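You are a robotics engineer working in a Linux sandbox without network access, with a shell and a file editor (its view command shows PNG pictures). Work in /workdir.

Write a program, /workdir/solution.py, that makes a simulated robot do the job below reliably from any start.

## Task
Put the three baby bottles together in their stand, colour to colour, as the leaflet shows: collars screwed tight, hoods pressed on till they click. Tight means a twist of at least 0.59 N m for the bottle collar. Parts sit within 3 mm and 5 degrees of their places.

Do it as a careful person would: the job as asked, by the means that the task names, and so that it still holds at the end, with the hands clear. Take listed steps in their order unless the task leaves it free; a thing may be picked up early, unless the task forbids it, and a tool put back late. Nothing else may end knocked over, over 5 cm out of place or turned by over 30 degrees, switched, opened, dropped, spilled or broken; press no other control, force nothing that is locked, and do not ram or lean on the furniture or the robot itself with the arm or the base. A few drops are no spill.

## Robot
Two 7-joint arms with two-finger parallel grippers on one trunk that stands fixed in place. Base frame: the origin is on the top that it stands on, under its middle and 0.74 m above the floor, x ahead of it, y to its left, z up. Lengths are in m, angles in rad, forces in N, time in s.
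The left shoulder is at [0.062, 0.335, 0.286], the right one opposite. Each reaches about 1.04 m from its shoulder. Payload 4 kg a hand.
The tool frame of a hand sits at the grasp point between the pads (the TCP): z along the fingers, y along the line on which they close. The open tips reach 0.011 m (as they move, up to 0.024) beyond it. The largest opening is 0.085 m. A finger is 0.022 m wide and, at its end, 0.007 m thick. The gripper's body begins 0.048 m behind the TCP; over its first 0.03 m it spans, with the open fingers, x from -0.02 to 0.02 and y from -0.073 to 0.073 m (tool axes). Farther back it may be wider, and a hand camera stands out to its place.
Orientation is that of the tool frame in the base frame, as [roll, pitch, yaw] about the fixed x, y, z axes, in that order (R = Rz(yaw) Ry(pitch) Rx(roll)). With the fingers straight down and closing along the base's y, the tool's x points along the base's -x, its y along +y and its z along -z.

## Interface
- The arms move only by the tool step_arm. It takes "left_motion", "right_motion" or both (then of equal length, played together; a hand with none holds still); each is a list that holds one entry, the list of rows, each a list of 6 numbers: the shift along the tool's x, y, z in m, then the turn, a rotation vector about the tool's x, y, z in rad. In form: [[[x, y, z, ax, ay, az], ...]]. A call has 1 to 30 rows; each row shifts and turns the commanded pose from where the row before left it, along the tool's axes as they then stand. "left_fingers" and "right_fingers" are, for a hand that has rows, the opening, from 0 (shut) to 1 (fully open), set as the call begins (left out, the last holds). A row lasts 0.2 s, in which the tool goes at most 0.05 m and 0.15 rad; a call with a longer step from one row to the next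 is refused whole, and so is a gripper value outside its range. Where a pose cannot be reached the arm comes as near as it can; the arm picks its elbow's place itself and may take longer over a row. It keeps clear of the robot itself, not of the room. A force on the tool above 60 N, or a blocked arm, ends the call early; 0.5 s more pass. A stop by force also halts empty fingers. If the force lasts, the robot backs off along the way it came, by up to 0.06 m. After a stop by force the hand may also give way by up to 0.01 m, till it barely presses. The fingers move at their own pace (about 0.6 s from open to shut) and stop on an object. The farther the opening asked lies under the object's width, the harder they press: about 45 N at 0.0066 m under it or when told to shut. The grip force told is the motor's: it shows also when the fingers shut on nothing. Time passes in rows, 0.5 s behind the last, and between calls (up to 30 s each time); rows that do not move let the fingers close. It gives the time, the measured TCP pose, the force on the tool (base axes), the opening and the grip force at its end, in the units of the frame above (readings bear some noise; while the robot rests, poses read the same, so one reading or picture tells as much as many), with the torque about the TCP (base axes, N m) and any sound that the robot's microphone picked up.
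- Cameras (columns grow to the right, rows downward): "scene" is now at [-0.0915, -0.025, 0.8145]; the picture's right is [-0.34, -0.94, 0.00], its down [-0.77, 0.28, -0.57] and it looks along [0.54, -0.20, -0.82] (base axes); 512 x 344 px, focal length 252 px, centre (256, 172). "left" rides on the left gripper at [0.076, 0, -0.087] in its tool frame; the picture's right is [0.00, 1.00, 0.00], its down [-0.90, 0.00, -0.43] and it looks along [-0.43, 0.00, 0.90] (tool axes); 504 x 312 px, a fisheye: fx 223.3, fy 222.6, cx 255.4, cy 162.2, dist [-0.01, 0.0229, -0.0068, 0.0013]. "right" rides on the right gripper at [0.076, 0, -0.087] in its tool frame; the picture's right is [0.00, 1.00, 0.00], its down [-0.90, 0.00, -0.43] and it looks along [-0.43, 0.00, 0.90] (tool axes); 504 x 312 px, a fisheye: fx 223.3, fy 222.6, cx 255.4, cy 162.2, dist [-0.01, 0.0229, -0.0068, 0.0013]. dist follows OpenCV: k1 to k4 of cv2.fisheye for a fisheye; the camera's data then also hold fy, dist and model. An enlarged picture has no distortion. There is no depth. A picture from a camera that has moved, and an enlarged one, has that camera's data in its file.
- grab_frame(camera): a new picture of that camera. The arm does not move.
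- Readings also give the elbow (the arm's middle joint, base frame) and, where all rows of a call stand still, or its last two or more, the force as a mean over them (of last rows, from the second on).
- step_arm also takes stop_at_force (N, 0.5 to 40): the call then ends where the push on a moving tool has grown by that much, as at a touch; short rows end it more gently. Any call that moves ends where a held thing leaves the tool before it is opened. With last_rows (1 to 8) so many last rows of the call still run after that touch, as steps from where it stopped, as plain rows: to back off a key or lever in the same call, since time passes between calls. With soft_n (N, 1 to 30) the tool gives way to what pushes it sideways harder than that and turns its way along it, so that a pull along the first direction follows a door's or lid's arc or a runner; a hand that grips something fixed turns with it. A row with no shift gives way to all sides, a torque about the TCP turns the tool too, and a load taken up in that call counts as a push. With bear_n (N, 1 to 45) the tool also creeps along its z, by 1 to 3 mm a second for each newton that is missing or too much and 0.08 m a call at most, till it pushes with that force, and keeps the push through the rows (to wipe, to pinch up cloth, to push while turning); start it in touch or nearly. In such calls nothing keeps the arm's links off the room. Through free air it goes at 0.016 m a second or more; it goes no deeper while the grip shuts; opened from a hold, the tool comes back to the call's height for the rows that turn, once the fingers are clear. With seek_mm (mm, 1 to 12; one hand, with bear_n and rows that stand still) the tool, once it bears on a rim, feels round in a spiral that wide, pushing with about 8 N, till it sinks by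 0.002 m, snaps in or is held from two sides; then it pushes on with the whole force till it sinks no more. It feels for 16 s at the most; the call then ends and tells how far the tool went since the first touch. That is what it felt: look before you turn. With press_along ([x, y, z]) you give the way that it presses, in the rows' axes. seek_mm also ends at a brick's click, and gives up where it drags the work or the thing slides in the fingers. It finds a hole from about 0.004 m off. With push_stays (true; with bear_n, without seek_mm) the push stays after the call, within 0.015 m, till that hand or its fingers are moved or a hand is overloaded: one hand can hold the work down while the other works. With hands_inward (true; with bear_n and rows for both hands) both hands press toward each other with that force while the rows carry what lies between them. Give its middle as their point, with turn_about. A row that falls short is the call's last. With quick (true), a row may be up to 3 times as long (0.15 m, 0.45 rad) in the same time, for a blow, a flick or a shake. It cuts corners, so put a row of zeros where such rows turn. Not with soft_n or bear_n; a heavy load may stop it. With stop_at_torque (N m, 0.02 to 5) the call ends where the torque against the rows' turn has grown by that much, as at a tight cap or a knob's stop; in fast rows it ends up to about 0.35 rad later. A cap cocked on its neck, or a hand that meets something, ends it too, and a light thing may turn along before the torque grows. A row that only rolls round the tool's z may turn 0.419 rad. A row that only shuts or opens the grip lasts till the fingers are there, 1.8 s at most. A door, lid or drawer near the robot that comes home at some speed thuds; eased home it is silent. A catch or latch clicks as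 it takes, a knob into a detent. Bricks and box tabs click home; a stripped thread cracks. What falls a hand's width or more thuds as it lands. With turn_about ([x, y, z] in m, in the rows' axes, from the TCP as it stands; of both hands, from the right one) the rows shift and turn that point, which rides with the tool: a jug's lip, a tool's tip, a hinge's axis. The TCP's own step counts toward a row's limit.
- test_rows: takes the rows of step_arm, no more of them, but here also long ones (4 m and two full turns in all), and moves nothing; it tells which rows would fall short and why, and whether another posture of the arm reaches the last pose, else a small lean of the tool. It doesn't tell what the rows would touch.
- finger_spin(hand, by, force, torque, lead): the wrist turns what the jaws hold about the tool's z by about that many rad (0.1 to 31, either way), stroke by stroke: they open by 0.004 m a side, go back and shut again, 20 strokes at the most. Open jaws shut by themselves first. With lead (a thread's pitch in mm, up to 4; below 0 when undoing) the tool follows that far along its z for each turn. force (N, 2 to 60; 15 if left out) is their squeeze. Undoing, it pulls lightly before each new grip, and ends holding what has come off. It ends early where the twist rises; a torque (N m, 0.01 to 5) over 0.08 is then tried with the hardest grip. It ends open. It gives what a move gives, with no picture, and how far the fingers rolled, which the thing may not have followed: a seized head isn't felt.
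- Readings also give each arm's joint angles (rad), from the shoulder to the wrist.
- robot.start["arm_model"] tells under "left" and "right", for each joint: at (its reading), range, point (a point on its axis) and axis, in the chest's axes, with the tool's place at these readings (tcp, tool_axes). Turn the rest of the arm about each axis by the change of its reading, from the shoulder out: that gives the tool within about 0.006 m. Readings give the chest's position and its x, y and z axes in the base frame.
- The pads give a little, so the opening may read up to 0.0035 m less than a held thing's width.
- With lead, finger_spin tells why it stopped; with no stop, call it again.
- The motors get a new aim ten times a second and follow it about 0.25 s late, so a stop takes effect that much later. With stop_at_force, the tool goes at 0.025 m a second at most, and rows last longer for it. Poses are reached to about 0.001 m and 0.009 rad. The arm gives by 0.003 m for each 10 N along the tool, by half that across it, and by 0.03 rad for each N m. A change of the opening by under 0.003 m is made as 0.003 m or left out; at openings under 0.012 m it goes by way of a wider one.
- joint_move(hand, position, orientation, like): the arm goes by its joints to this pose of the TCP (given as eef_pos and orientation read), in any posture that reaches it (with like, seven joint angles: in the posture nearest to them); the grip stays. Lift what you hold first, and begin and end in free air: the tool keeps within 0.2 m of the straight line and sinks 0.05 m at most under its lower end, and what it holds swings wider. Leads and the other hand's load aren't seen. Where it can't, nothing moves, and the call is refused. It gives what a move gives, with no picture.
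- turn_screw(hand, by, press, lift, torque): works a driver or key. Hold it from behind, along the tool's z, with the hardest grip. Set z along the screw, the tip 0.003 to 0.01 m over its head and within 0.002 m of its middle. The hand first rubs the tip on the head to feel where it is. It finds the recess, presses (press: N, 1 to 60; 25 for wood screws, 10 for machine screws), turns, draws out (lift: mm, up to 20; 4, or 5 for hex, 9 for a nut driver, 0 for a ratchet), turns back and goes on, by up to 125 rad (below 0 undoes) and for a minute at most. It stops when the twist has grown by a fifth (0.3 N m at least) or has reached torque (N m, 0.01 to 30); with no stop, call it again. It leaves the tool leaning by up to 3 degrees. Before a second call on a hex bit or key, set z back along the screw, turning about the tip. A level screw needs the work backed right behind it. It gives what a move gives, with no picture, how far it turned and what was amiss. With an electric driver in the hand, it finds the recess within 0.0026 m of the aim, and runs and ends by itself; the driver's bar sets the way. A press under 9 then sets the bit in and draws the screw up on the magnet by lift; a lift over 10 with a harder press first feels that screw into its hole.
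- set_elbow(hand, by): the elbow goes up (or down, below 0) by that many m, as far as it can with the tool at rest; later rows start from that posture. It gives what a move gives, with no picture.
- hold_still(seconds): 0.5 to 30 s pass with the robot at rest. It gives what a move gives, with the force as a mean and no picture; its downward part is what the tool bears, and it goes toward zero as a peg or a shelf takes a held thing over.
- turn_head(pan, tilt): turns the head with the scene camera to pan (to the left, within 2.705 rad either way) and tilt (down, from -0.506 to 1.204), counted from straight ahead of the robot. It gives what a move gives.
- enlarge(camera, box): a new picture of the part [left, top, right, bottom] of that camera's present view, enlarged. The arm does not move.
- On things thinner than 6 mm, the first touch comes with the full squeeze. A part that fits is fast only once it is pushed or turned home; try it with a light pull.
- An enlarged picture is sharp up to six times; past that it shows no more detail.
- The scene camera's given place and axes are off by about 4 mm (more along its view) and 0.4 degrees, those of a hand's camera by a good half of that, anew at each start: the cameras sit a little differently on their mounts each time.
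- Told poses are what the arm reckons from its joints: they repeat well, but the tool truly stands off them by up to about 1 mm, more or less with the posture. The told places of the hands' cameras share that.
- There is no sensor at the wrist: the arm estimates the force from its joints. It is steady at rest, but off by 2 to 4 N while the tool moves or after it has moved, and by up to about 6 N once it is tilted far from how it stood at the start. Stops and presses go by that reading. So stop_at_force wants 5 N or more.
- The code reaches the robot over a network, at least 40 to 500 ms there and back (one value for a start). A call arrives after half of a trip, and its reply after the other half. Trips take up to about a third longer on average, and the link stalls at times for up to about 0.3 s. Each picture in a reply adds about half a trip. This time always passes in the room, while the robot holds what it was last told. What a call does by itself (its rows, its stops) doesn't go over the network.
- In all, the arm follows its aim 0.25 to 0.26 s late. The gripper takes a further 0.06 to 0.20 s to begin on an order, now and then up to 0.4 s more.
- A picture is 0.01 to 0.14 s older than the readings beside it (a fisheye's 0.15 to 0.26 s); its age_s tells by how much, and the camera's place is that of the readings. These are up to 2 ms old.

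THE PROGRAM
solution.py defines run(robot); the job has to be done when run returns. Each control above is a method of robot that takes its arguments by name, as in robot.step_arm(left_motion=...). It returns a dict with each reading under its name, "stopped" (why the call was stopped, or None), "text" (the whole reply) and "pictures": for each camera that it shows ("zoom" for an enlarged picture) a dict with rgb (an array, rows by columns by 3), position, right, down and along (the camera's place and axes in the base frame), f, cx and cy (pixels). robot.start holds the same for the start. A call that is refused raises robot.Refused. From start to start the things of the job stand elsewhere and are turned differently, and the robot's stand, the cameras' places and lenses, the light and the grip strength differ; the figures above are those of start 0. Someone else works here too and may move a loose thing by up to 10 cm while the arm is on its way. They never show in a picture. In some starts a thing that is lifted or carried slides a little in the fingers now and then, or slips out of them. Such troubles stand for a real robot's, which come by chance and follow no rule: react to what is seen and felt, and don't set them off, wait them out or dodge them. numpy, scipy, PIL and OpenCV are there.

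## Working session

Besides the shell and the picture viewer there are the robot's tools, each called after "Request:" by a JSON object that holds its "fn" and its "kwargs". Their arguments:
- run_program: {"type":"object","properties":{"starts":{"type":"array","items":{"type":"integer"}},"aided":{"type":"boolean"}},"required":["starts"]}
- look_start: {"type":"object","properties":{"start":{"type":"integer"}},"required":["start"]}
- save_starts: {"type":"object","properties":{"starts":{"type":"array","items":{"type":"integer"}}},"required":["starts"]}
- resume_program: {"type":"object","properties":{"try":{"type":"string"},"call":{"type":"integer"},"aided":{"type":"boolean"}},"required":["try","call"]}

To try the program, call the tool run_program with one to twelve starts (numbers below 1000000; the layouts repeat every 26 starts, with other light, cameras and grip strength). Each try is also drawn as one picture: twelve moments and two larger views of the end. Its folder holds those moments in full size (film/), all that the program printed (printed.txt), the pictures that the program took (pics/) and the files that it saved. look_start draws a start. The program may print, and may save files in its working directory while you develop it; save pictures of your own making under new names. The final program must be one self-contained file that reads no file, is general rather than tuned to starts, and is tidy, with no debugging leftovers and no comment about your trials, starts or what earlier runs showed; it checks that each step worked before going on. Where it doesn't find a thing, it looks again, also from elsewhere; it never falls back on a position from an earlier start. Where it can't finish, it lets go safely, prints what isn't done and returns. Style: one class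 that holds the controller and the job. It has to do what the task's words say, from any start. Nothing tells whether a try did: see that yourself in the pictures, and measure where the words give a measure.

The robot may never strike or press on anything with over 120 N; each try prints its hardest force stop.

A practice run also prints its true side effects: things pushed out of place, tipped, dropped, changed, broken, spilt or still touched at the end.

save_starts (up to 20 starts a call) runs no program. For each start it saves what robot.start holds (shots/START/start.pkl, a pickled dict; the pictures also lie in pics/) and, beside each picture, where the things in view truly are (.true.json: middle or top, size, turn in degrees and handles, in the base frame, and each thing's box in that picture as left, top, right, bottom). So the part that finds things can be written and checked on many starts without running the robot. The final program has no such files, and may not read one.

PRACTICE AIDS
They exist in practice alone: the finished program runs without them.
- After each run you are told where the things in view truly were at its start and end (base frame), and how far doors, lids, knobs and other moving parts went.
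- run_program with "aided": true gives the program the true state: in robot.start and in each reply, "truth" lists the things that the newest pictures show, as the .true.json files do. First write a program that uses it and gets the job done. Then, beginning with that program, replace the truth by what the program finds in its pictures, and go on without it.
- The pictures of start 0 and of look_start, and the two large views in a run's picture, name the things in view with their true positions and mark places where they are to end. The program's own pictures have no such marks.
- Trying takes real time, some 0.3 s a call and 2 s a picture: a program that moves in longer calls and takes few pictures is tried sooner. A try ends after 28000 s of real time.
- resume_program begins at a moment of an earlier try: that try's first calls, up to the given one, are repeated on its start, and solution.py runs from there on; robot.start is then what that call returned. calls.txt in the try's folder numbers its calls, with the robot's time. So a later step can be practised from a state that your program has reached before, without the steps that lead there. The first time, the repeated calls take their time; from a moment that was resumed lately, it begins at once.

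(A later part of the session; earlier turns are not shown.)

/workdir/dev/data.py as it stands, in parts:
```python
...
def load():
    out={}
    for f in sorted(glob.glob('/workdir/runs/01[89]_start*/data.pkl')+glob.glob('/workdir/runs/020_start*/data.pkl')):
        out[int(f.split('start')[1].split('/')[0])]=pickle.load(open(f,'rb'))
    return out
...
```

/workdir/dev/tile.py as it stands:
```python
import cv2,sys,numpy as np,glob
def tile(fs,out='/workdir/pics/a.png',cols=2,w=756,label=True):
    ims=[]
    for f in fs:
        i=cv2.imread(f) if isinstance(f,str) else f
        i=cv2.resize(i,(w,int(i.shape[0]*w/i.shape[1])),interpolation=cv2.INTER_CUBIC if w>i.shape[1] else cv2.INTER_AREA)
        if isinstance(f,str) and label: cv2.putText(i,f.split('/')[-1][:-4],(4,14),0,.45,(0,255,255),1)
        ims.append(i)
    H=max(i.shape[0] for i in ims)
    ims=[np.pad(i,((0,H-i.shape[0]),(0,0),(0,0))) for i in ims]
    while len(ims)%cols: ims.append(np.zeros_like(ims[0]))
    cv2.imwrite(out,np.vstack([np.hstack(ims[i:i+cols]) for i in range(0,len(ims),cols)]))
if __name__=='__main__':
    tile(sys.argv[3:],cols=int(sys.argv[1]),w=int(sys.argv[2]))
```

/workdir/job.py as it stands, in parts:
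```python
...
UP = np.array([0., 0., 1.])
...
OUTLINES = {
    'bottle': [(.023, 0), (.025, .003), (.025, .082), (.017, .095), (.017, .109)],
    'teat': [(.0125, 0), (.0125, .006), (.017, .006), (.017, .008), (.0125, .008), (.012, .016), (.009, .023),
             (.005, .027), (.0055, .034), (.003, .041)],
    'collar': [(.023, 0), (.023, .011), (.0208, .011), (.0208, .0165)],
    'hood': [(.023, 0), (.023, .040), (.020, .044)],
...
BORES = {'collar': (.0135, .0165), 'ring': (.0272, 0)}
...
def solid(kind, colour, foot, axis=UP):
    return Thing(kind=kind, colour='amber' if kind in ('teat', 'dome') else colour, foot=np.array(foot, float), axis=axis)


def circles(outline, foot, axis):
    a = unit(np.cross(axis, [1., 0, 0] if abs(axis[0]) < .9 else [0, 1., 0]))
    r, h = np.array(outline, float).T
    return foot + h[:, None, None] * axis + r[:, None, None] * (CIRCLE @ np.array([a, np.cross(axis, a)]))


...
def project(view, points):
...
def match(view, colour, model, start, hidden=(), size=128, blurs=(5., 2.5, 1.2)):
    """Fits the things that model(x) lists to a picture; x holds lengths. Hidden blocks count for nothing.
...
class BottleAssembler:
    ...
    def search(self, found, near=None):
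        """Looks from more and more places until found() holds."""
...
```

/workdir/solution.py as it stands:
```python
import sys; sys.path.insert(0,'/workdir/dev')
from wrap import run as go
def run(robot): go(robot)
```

View /workdir/pics/a.png

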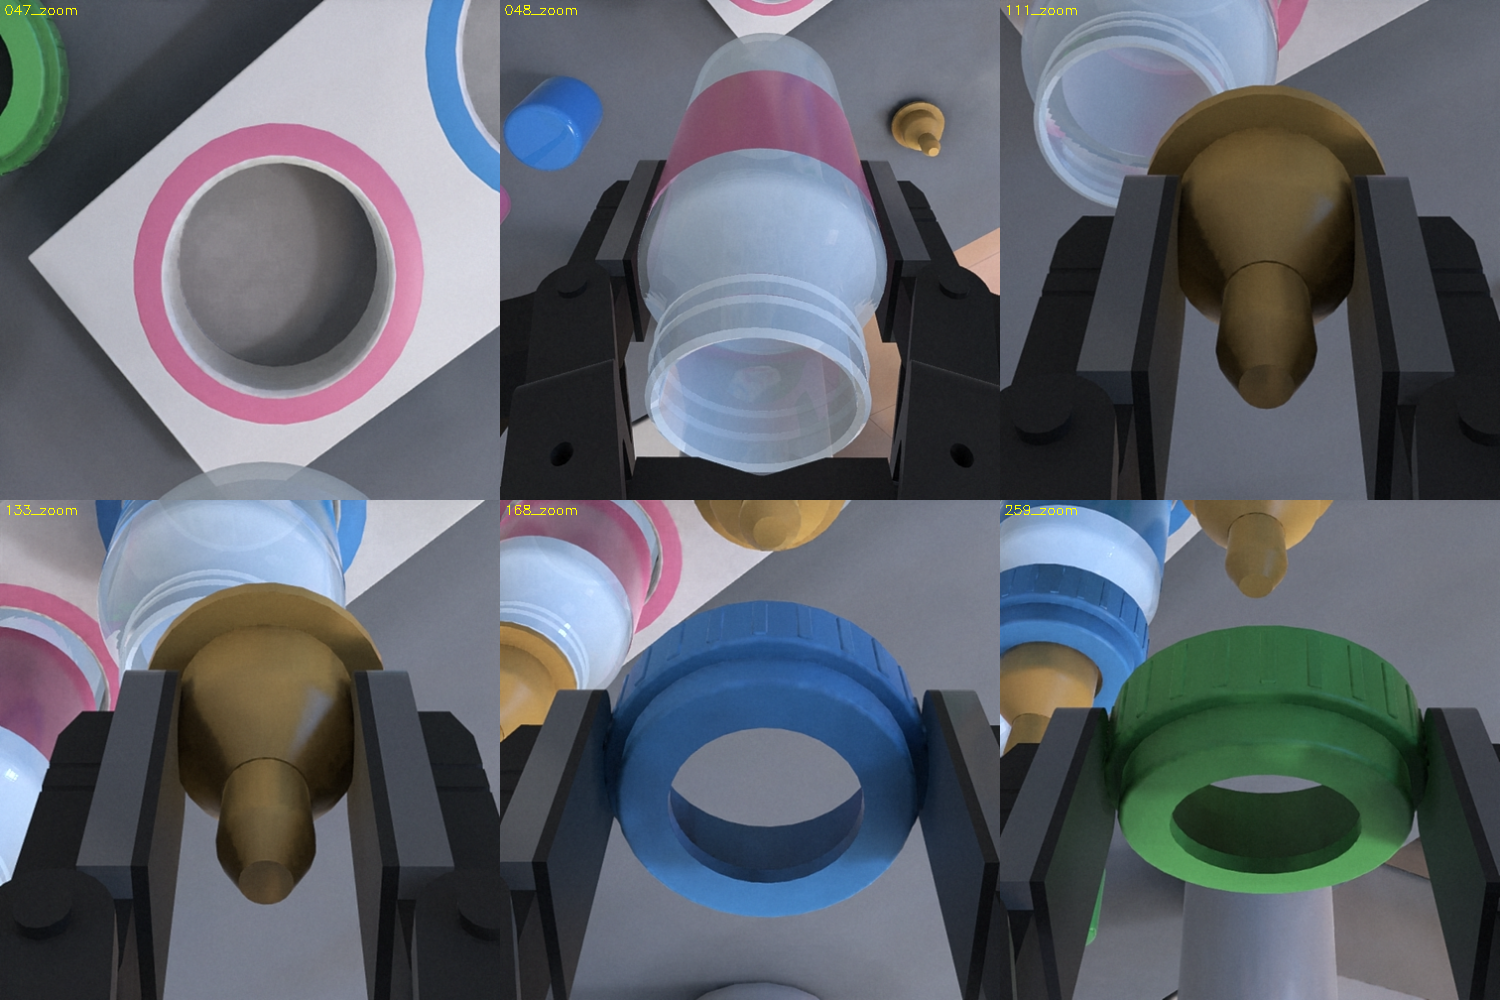

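```bash
cd /workdir; python3 - <<'E'
import re,json,glob,numpy as np,sys
sys.path.insert(0,'.')
from job import *
np.set_printoptions(precision=1,suppress=True)
L=open('runs/020_start45/log.txt').read().split('\n')
poses=[];last=None
for l in L:
    m=re.search(r'p\[(.*?)\] yaw(\S+) tilt(\S+)',l)
    if m: last=np.array(m.group(1).split(),float)
    if 'FIT' in l and ('locate' in l or (int(re.search(r'FIT(\d+)',l).group(1)) in (8,12,16,20,24,28,32,37,42))): poses.append(last)
fs=sorted(glob.glob('runs/020_start45/pics/*_zoom.json'))[9:]
print(len(fs),len(poses))
for f,p in zip(fs,poses):
    j=json.load(open(f)); r,d,a=(np.array(j[k]) for k in('right','down','along'))
    z=-.4305*d+.9026*a; x=-.9026*d-.4305*a
    R=np.c_[x,r,z]
    off=np.array(j['position'])-p
    print(f[-13:-5],'yaw %.2f'%np.arctan2(x[1],x[0]),'tool',off@R*1000,' base resid',(off-R@[.076,0,-.087])*1000)
E
python3 - <<'E'
import pickle,numpy as np
from scipy.spatial.transform import Rotation
np.set_printoptions(precision=1,suppress=True)
for i in range(0,8):
    s=pickle.load(open(f'/workdir/shots/{i}/start.pkl','rb'))
    for h in ('left','right'):
        R=Rotation.from_euler('xyz',s[h+'_orientation']).as_matrix(); v=s['pictures'][h]
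        print(i,h,(v['position']-np.array(s[h+'_eef_pos']))@R*1000,np.array([v[k]@R for k in('right','down','along')]).ravel()*1000)
E
```

```text
35 35
023_zoom yaw -1.13 tool [ 74.3  -0.8 -86.2]  base resid [-0.1  1.9 -0.8]
026_zoom yaw -1.13 tool [ 74.4  -0.7 -86.3]  base resid [-0.   1.7 -0.7]
028_zoom yaw 1.07 tool [ 77.4  -0.6 -86.2]  base resid [ 0.1  1.5 -0.8]
031_zoom yaw 1.07 tool [ 77.2  -0.8 -86.4]  base resid [-0.1  1.5 -0.6]
033_zoom yaw -3.01 tool [ 75.7   1.8 -86.5]  base resid [ 0.1  1.8 -0.5]
036_zoom yaw -3.01 tool [ 75.4   1.7 -86.3]  base resid [ 0.3  1.8 -0.7]
039_zoom yaw -0.15 tool [ 75.2  -1.5 -86.3]  base resid [-0.6  1.6 -0.7]
047_zoom yaw 0.12 tool [ 75.9  -1.4 -86.4]  base resid [-0.3  1.4 -0.6]
048_zoom yaw 0.12 tool [ 76.   -1.4 -86.4]  base resid [-0.2  1.4 -0.6]
061_zoom yaw -0.04 tool [ 75.7  -1.5 -86.5]  base resid [-0.2  1.5 -0.5]
068_zoom yaw -0.07 tool [ 75.9  -1.3 -86.5]  base resid [ 0.   1.3 -0.5]
069_zoom yaw -0.07 tool [ 76.1  -1.3 -86.4]  base resid [ 0.2  1.3 -0.6]
082_zoom yaw -0.76 tool [ 74.2  -1.1 -86.1]  base resid [-0.5  2.1 -0.9]
090_zoom yaw -0.21 tool [ 75.7  -1.4 -86.7]  base resid [-0.   1.5 -0.3]
091_zoom yaw -0.21 tool [ 75.8  -1.3 -86.8]  base resid [ 0.1  1.3 -0.2]
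103_zoom yaw -0.50 tool [ 74.8  -1.4 -86.4]  base resid [-0.4  1.8 -0.6]
110_zoom yaw 0.11 tool [ 76.   -1.5 -86.4]  base resid [-0.1  1.5 -0.6]
111_zoom yaw 0.11 tool [ 76.   -1.4 -86.4]  base resid [-0.1  1.4 -0.6]
121_zoom yaw -0.48 tool [ 75.   -1.1 -86.3]  base resid [-0.4  1.4 -0.8]
132_zoom yaw -0.06 tool [ 75.5  -1.4 -86.3]  base resid [-0.4  1.5 -0.7]
133_zoom yaw -0.06 tool [ 75.5  -1.3 -86.4]  base resid [-0.4  1.4 -0.6]
143_zoom yaw -0.42 tool [ 75.6  -1.4 -86.3]  base resid [ 0.   1.6 -0.5]
149_zoom yaw -0.22 tool [ 75.3  -1.4 -86.3]  base resid [-0.5  1.5 -0.4]
150_zoom yaw -0.22 tool [ 75.3  -1.4 -86.3]  base resid [-0.5  1.5 -0.4]
160_zoom yaw 1.06 tool [ 76.9  -0.8 -86.3]  base resid [-0.3  1.1 -0.7]
167_zoom yaw -0.03 tool [ 75.7  -1.5 -86.3]  base resid [-0.2  1.5 -0.7]
168_zoom yaw -0.03 tool [ 75.8  -1.6 -86.2]  base resid [-0.1  1.6 -0.8]
178_zoom yaw 1.94 tool [ 77.    0.6 -86.4]  base resid [ 0.2  1.2 -0.6]
205_zoom yaw -0.58 tool [ 74.5  -1.  -86.4]  base resid [-0.7  1.6 -0.6]
212_zoom yaw -0.09 tool [ 75.7  -1.4 -86.2]  base resid [-0.2  1.4 -0.8]
213_zoom yaw -0.09 tool [ 75.7  -1.3 -86.2]  base resid [-0.2  1.4 -0.8]
223_zoom yaw 2.16 tool [ 77.1   0.6 -86.4]  base resid [-0.1  1.3 -0.6]
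250_zoom yaw 1.19 tool [ 77.2  -0.4 -87.1]  base resid [ 0.   1.3 -0.3]
258_zoom yaw -0.19 tool [ 75.6  -1.5 -86.4]  base resid [-0.3  1.6 -0.5]
259_zoom yaw -0.19 tool [ 75.6  -1.5 -86.5]  base resid [-0.2  1.6 -0.4]
0 left [ 76.1  -0.  -86.1] [  -1.4 1000.    -2.2 -901.9   -2.2 -432.  -432.     1.3  901.9]
0 right [ 78.4  -0.  -85.8] [  -1.2 1000.    -0.5 -901.6   -1.3 -432.6 -432.6   -0.1  901.6]
1 left [ 75.3   0.6 -86. ] [   0.8 1000.     1.3 -902.3    1.3 -431.1 -431.1   -0.8  902.3]
1 right [ 74.6   1.5 -86. ] [   0.5 1000.     0.  -902.4    0.4 -430.9 -430.9    0.2  902.4]
2 left [ 76.1  -0.3 -86.2] [   1.4 1000.     1.3 -903.1    1.9 -429.6 -429.6   -0.6  903.1]
2 right [ 77.    0.2 -86.2] [  -1.  1000.     1.1 -903.    -0.4 -429.7 -429.7   -1.4  903. ]
3 left [ 76.1   0.4 -86. ] [  -0.5 1000.    -0.4 -902.9   -0.6 -429.8 -429.8    0.3  902.9]
3 right [ 77.1   1.  -86.4] [   0.1 1000.    -1.  -902.4   -0.4 -431.  -431.     0.9  902.4]
4 left [ 75.1  -0.7 -86. ] [   3.2 1000.    -1.9 -902.4    2.  -431.  -431.     2.9  902.4]
4 right [ 73.9  -1.2 -86. ] [   1.4 1000.    -3.1 -902.4   -0.1 -431.  -431.     3.5  902.4]
5 left [ 75.4  -0.2 -86.1] [  -0.6 1000.     1.5 -902.7    0.1 -430.2 -430.2   -1.6  902.7]
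5 right [ 74.5  -1.5 -86. ] [  -1.3 1000.     0.1 -902.6   -1.1 -430.4 -430.4   -0.7  902.6]
6 left [ 75.1   0.3 -85.8] [   0.9 1000.    -0.4 -902.7    0.6 -430.2 -430.2    0.7  902.7]
6 right [ 73.3   0.9 -86.1] [   0.5 1000.    -0.5 -902.9    0.2 -430.1 -430.1    0.6  902.9]
7 left [ 76.3  -0.6 -86.2] [  -0.1 1000.     0.5 -902.4    0.2 -430.8 -430.8   -0.6  902.4]
7 right [ 77.1  -0.8 -86.1] [   0.5 1000.     0.  -902.7    0.4 -430.4 -430.4    0.1  902.7]
```

```bash
cd /workdir
for i in 010_scene 011_zoom 019_zoom; do cat runs/020_start45/pics/$i.json; echo; done; grep -l '"model"' runs/0*/pics/*_zoom.json | head -3; python3 - <<'E'
import json,glob,numpy as np
# hand zooms with a far-off principal point
for f in glob.glob('/workdir/runs/0*/pics/*_zoom.json'):
    j=json.load(open(f))
    if j['position'][2]<.6 and (abs(j['cx']-240)>500 or abs(j['cy']-200)>500): print(f,j)
E
python3 -c "
import cv2;print([cv2.imread('/workdir/runs/020_start45/pics/%s_zoom.png'%n).shape for n in ('011','047','168','023')])"; cat runs/020_start45/printed.txt | tail -30 | cut -c1-400
```

```text
{"position": [-0.1182, -0.0525, 0.8081], "right": [-0.7829, -0.6222, 0.0], "down": [-0.5398, 0.6792, -0.4972], "along": [0.3094, -0.3893, -0.8676], "f": 233.6, "cx": 256.0, "cy": 172.0, "age_s": 0.098}
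{"position": [-0.1182, -0.0525, 0.8081], "right": [-0.7829, -0.6222, 0.0], "down": [-0.5398, 0.6792, -0.4972], "along": [0.3094, -0.3893, -0.8676], "f": 586.3, "cx": 642.5, "cy": 431.7, "age_s": 0.098}
{"position": [-0.1182, -0.0525, 0.8081], "right": [-0.7829, -0.6222, 0.0], "down": [-0.5398, 0.6792, -0.4972], "along": [0.3094, -0.3893, -0.8676], "f": 582.3, "cx": -126.1, "cy": -84.8, "age_s": 0.126}
[(344, 512, 3), (504, 504, 3), (504, 504, 3), (504, 504, 3)]
 line 955, in fit_next
    self.put(colour, plan.give, plan.tilt)
    ~~~~~~~~^^^^^^^^^^^^^^^^^^^^^^^^^^^^^^
  File "/workdir/dev/wrap.py", line 64, in f
    return getattr(job.BottleAssembler,name)(s,*a,**k)
           ~~~~~~~~~~~~~~~~~~~~~~~~~~~~~~~~~^^^^^^^^^^
  File "/workdir/job.py", line 910, in put
    raise RuntimeError(f'the {kind} does not go in')
RuntimeError: the collar does not go in

real 477s {'pink': 3, 'blue': 3, 'green': 2} []
```

```bash
cd /workdir; cat > dev/t_out.py <<'E'
import sys,json; sys.path[:0]=['/workdir','/workdir/dev']
from job import *
from tile import tile
def view(n):
    j=json.load(open(f'/workdir/runs/020_start45/pics/{n}_zoom.json')); v={k:np.array(x) if isinstance(x,list) else x for k,x in j.items()}
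    v['rgb']=cv2.imread(f'/workdir/runs/020_start45/pics/{n}_zoom.png')[...,::-1].copy()
    R=np.c_[-.9026*v['down']-.4305*v['along'],v['right'],-.4305*v['down']+.9026*v['along']]
    v['position']=v['position']+R@[-.0003,-.00045,.0026]-[-.0002,.0015,-.0006]
    return v
def over(v,outl,foot):
    im=cv2.resize(v['rgb'][...,::-1],None,fx=2,fy=2,interpolation=cv2.INTER_CUBIC)
    for c in circles(outl,np.array(foot),UP):
        for p in project(v,c)*2: cv2.circle(im,(int(p[0]*16),int(p[1]*16)),18,(0,255,255),-1,cv2.LINE_AA,4)
    return im
if __name__=='__main__':
    b=[(.025,0),(.025,.033),(.025,.071),(.025,.082),(.017,.109)]
    ims=[over(view('039'),b,[.638,-.427,0]),over(view('082'),b,[.410,-.685,0]),over(view('110'),b,[.349,-.280,.006]),
     over(view('023'),OUTLINES['collar']+[(.0135,.0165)],[.209,-.070,0]),over(view('047'),[(.0325,0),(.0272,0)],[.3397,-.3057,.034]),over(view('178'),OUTLINES['collar']+[(.0135,.0165),(.003,.041)],[.400,-.3447,.109])]
    tile(ims,cols=3,w=660)
E
python3 dev/t_out.py
```

```text
(no output)
```

View /workdir/pics/a.png

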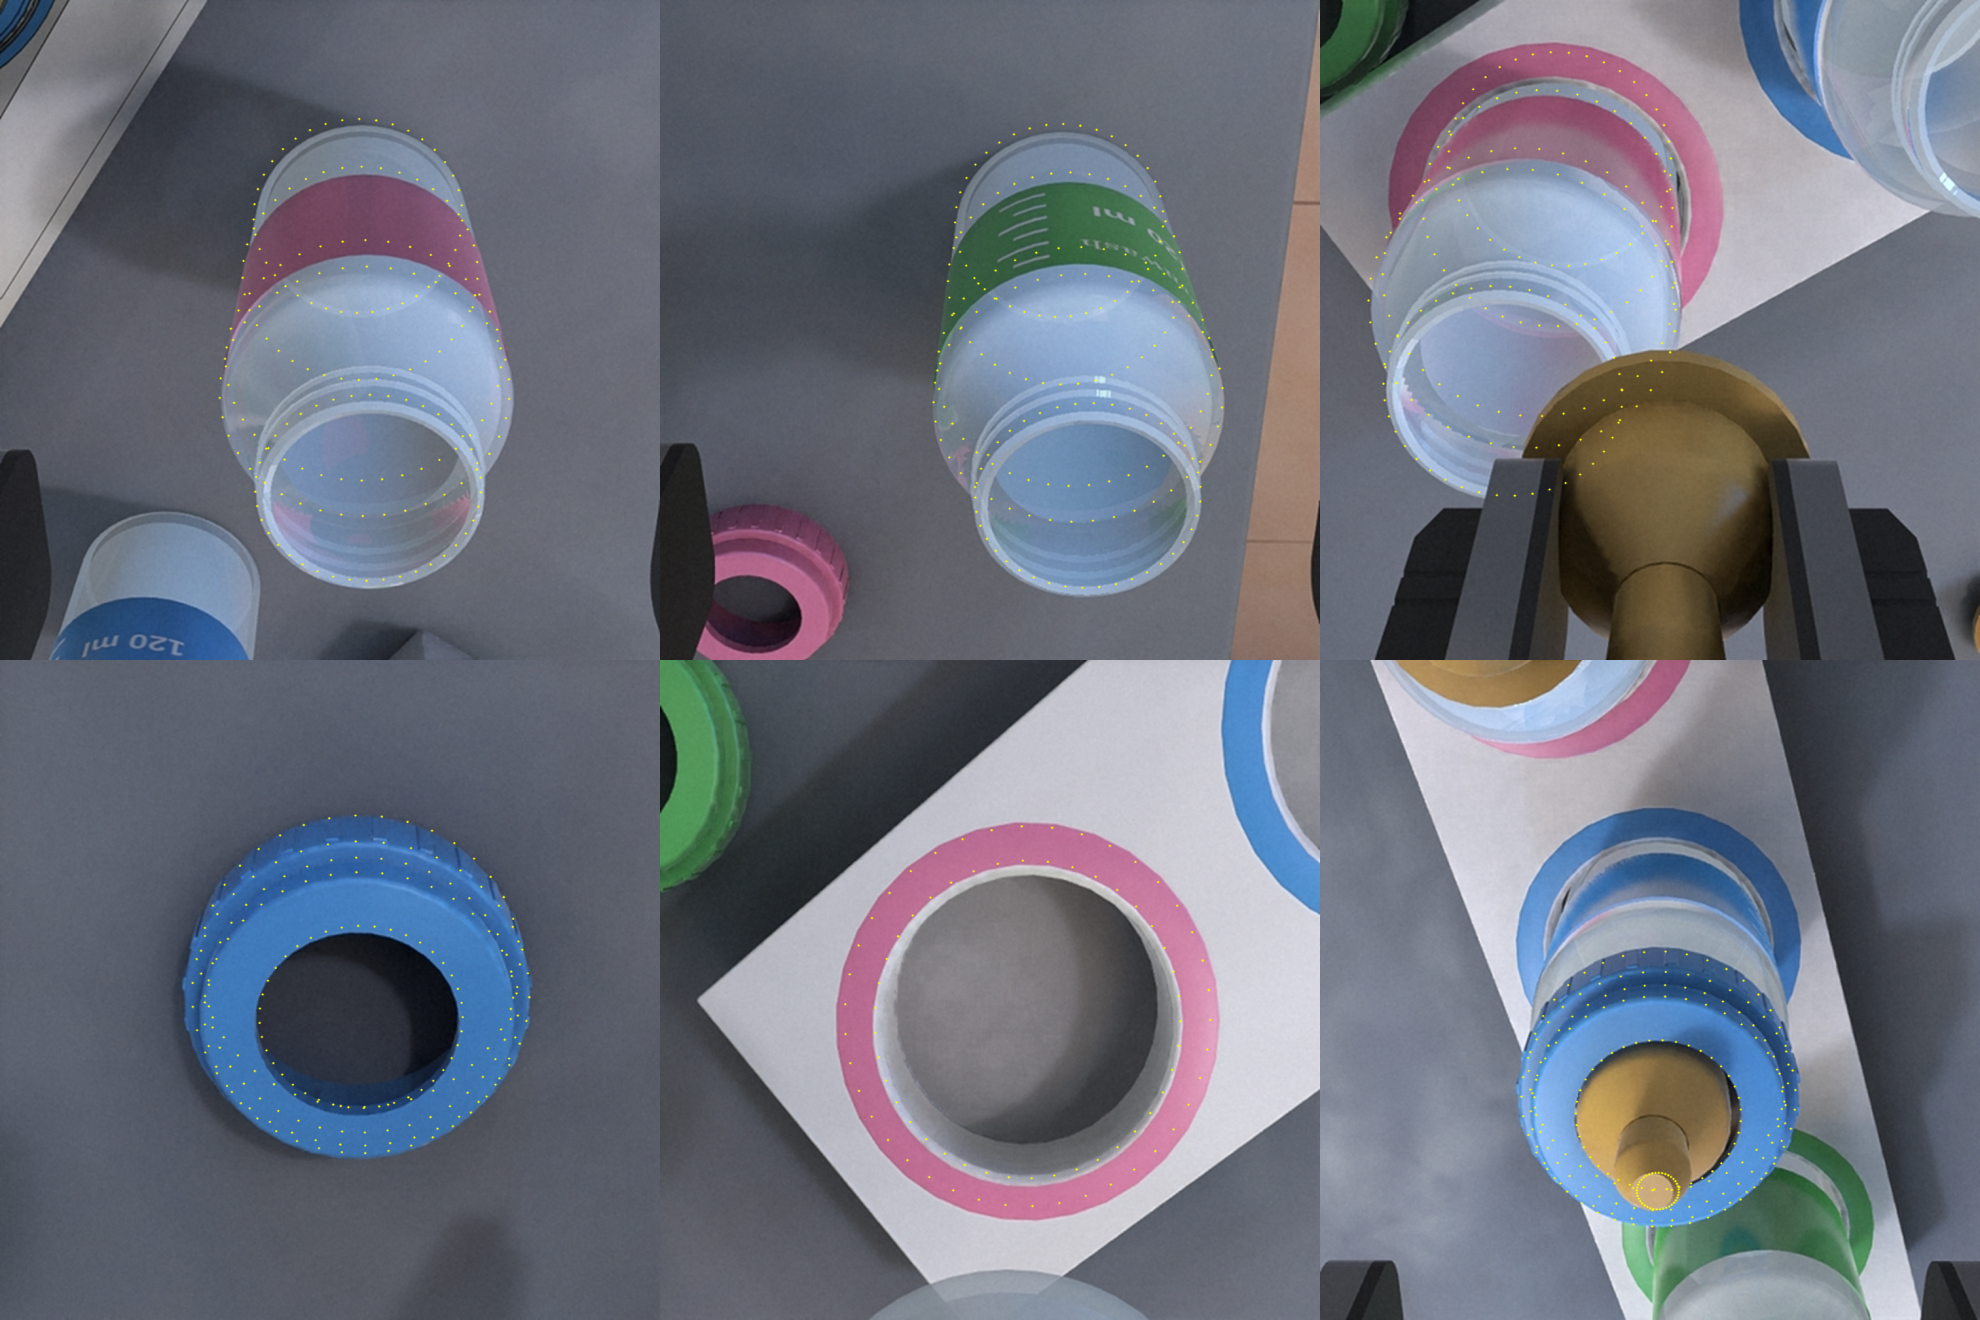

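```bash
cd /workdir; cat > dev/t_out2.py <<'E'
from t_out import *
import job
np.set_printoptions(precision=2,suppress=True)
for n,c,xy,z in (('039','pink',(.638,-.427),0),('061','blue',(.540,-.359),0),('082','green',(.410,-.685),0)):
    v=view(n)
    def model(x):
        job.BAND=(x[0],x[1]); return [solid('bottle',c,[xy[0],xy[1],z])]
    f=match(v,c,model,[.038,.076]); print(n,f.x*1000,f.score)
    def model(x):
        job.BAND=(x[0],x[1]); return [solid('bottle',c,[x[2],x[3],z])]
    f=match(v,c,model,[.038,.076,*xy],size=256); print('   free',(f.x-[0,0,*xy])*1000,f.score)
for n,c,xy in (('047','pink',(.3397,-.3057)),('068','blue',(.397,-.356)),('090','green',(.4428,-.4187))):
    v=view(n)
    def model(x):
        job.OUTLINES['ring']=[(x[0],0),(x[0],0)]; job.BORES['ring']=(x[1],0); return [solid('ring',c,[x[2],x[3],.034])]
    f=match(v,c,model,[.0335,.0275,*xy],size=256); print(n,(f.x-[0,0,*xy])*1000,f.score)
for n,c,xy in (('023','blue',(.209,-.070)),('026','blue',(.209,-.070)),('031','blue',(.209,-.070)),('205','pink',(.391,-.554)),('250','green',(.384,-.219))):
    v=view(n); 
    def model(x):
        job.OUTLINES['collar']=[(x[0],0),(x[0],.011),(x[1],.011),(x[1],.0165)]; return [solid('collar',c,[x[2],x[3],0])]
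    f=match(v,c,model,[.023,.0208,*xy],hidden=[circles([(.016,.0165)],np.array([*xy,0]),UP)],size=256); print(n,(f.x-[0,0,*xy])*1000,f.score)
E
cd dev; python3 t_out2.py
```

```text
039 [40.82 78.63] 0.9155555885510174
   free [35.75 74.69 -1.38 -0.49] 0.9851917031637605
061 [40.52 80.22] 0.8663087798961873
   free [29.57 70.97 -3.49 -0.21] 0.8750749807628446
082 [41.43 79.59] 0.8982142082682608
   free [36.15 75.2  -1.23  0.89] 0.9103030938615374
047 [33.93 27.37 -1.08 -0.18] 0.9862381299014763
068 [33.79 27.47 -0.99 -0.52] 0.9722001982906345
090 [33.93 27.44 -0.34 -1.65] 0.9832309352793962
023 [23.52 20.85  0.14  0.84] 0.9814056846901063
026 [23.53 20.8   0.36  0.15] 0.9771861525605889
031 [23.53 20.8   0.27 -0.21] 0.9746929836098418
205 [23.54 20.85 -0.98 -0.09] 0.9817384317604254
250 [23.48 21.24 -0.26 -0.71] 0.8899073714443622
```

```bash
cd /workdir; ls runs; grep -l -i "lean\|wedge" runs/*/solution.py
```

```text
003_start6
004_start8
005_start8
006_start8
007_start8
008_start8
009_start8
010_start8
011_start8
012_start8
013_start8
014_start8
015_start8
016_start8
017_start11
017_start7
018_start26
018_start27
018_start28
018_start29
018_start30
018_start31
018_start32
018_start33
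018_start34
018_start35
018_start36
018_start37
019_start38
019_start39
019_start40
019_start41
019_start42
019_start43
019_start44
020_start45
runs/010_start8/solution.py
runs/012_start8/solution.py
runs/013_start8/solution.py
```

```bash
cd /workdir; cat runs/013_start8/solution.py; cut -c1-230 runs/013_start8/printed.txt | tail -42
```

```text
import sys; sys.path.insert(0,'/workdir/dev')
from lib import *
def run(robot):
    d=D(robot); h='right'
    d.call('hold_still',seconds=.5)
    H=[.463,-.131]; P=18
    d.v=False
    d.step(h,[[0,0,0,0,0,-.4]]*9,f=.06)
    d.move(h,H+[.121],down(-1.2),f=.06,hold=3,q=1)
    d.grip(h,0); d.step(h,[[0]*6]*3,bear_n=P); d.rep(h,H)
    p,R=d.pose(h)
    w=R.T@np.array([0,np.radians(7),0])
    d.step(h,[[0,0,0,*(w/5)]]*5,bear_n=P,turn_about=[0,0,.1]); d.rep(h,H,'lean')
    for a in range(7):
        p,R=d.pose(h)
        d.step(h,[[*(R.T@[.0015,0,0]),0,0,0]],bear_n=P); d.rep(h,H,'push')
        o=d.step(h,[[0,0,0,0,0,.03]]*5,bear_n=P); d.rep(h,H,'turn')
        if o['stopped']: break
    d.zoom(H+[.08])
    d.grip(h,.06); d.rep(h,H)
 [ 0.4631 -0.1306  0.1214] lean 0.6 F [-2.5, -4.7, 19.0] T [0.17, 0.35, 0.09] Tax 0.09 47.3 bottle [0.463, -0.13, 0.061] -51 tilt 0 collar [0.463, -0.13, 0.111] tilt 0 rel -104 stand [0.545, -0.131, 0.017] -180 0 
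lean [ 0.4729 -0.1305  0.1228] lean 6.3 F [-8.4, -4.7, 18.3] T [0.3, 0.04, 0.23] Tax 0.26 47.0 bottle [0.467, -0.131, 0.062] -51 tilt 6 collar [0.472, -0.13, 0.113] tilt 6 rel -104 stand [0.545, -0.131, 0.017] -180 0 
push [ 0.4733 -0.1303  0.1228] lean 6.5 F [-9.9, -5.5, 19.4] T [0.17, 0.15, 0.17] Tax 0.19 47.4 bottle [0.467, -0.131, 0.062] -51 tilt 6 collar [0.472, -0.13, 0.113] tilt 6 rel -104 stand [0.545, -0.131, 0.017] -180 0 
turn [ 0.4736 -0.1296  0.1226] lean 6.8 F [-8.6, -3.3, 17.8] T [0.12, 0.28, 0.59] Tax 0.60 47.4 bottle [0.467, -0.13, 0.063] -54 tilt 6 collar [0.472, -0.129, 0.113] tilt 6 rel -109 stand [0.545, -0.131, 0.017] -180 0 
push [ 0.4741 -0.1296  0.1226] lean 7.1 F [-12.9, -3.5, 19.6] T [0.08, 0.31, 0.08] Tax 0.09 47.1 bottle [0.467, -0.13, 0.063] -55 tilt 7 collar [0.473, -0.129, 0.113] tilt 7 rel -109 stand [0.545, -0.131, 0.017] -180 0 
turn [ 0.4749 -0.1286  0.1229] lean 7.4 F [-9.7, -4.3, 21.8] T [0.18, 0.55, 0.65] Tax 0.67 47.0 bottle [0.467, -0.13, 0.063] -62 tilt 7 collar [0.474, -0.128, 0.113] tilt 7 rel -109 stand [0.545, -0.131, 0.017] -180 0 
push [ 0.4753 -0.129   0.1229] lean 7.6 F [-11.1, -3.1, 19.8] T [0.09, 0.65, 0.37] Tax 0.38 47.0 bottle [0.468, -0.13, 0.063] -62 tilt 7 collar [0.474, -0.128, 0.113] tilt 7 rel -110 stand [0.545, -0.131, 0.017] -180 0 
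turn [ 0.4752 -0.1294  0.1226] lean 7.1 F [-11.6, -2.8, 20.9] T [0.19, 0.31, 1.01] Tax 1.03 47.1 bottle [0.468, -0.13, 0.063] -68 tilt 7 collar [0.474, -0.129, 0.113] tilt 7 rel -111 stand [0.545, -0.131, 0.017] -180 0 
push [ 0.4762 -0.1297  0.1226] lean 7.2 F [-12.1, -2.3, 19.8] T [0.14, 0.45, 0.66] Tax 0.67 47.4 bottle [0.468, -0.13, 0.063] -68 tilt 7 collar [0.475, -0.129, 0.113] tilt 7 rel -112 stand [0.546, -0.131, 0.017] -180 0 
turn [ 0.4773 -0.1282  0.1225] lean 6.7 F [-11.2, -3.3, 17.4] T [0.14, -0.09, 0.88] Tax 0.89 47.4 bottle [0.47, -0.129, 0.063] -75 tilt 7 collar [0.476, -0.127, 0.113] tilt 7 rel -113 stand [0.548, -0.131, 0.017] 179 0 
push [ 0.4776 -0.1286  0.1225] lean 6.8 F [-14.7, -3.9, 19.8] T [0.25, -0.06, 0.4] Tax 0.43 48.1 bottle [0.47, -0.129, 0.063] -76 tilt 7 collar [0.476, -0.128, 0.113] tilt 7 rel -113 stand [0.548, -0.131, 0.017] 179 0 
turn [ 0.4788 -0.1275  0.1228] lean 7.1 F [-10.9, 0.6, 21.2] T [-0.1, 0.01, 0.71] Tax 0.69 47.4 bottle [0.471, -0.128, 0.063] -84 tilt 7 collar [0.477, -0.127, 0.113] tilt 7 rel -113 stand [0.549, -0.131, 0.017] 179 0 
push [ 0.4793 -0.1278  0.1224] lean 7.5 F [-14.7, 0.2, 21.6] T [-0.16, 0.15, 0.21] Tax 0.19 47.1 bottle [0.472, -0.128, 0.063] -85 tilt 7 collar [0.478, -0.127, 0.113] tilt 7 rel -113 stand [0.549, -0.131, 0.017] 179 0 
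turn [ 0.4799 -0.1279  0.1228] lean 7.5 F [-11.5, -2.2, 21.2] T [0.3, 0.42, 0.76] Tax 0.79 47.4 bottle [0.472, -0.128, 0.063] -92 tilt 8 collar [0.479, -0.127, 0.113] tilt 8 rel -113 stand [0.549, -0.131, 0.017] 179 0 
push [ 0.4802 -0.1282  0.1228] lean 7.7 F [-13.7, -2.6, 21.1] T [0.32, 0.43, 0.44] Tax 0.48 47.9 bottle [0.472, -0.128, 0.063] -92 tilt 8 collar [0.479, -0.128, 0.113] tilt 8 rel -114 stand [0.549, -0.131, 0.017] 179 0 
turn [ 0.4815 -0.1277  0.1224] lean 6.9 F [-11.0, 0.2, 17.9] T [0.27, 0.18, 0.87] Tax 0.90 47.2 bottle [0.474, -0.128, 0.063] -99 tilt 7 collar [0.48, -0.127, 0.113] tilt 7 rel -114 stand [0.551, -0.131, 0.017] 178 0 
 [ 0.4797 -0.1279  0.1231] lean 6.1 F [0.2, 0.0, -0.3] T [0.12, 0.16, 0.15] Tax 0.16 0.8 bottle [0.469, -0.127, 0.061] -101 tilt 0 collar [0.469, -0.128, 0.112] tilt 0 rel -114 stand [0.551, -0.131, 0.017] 177 0 
```

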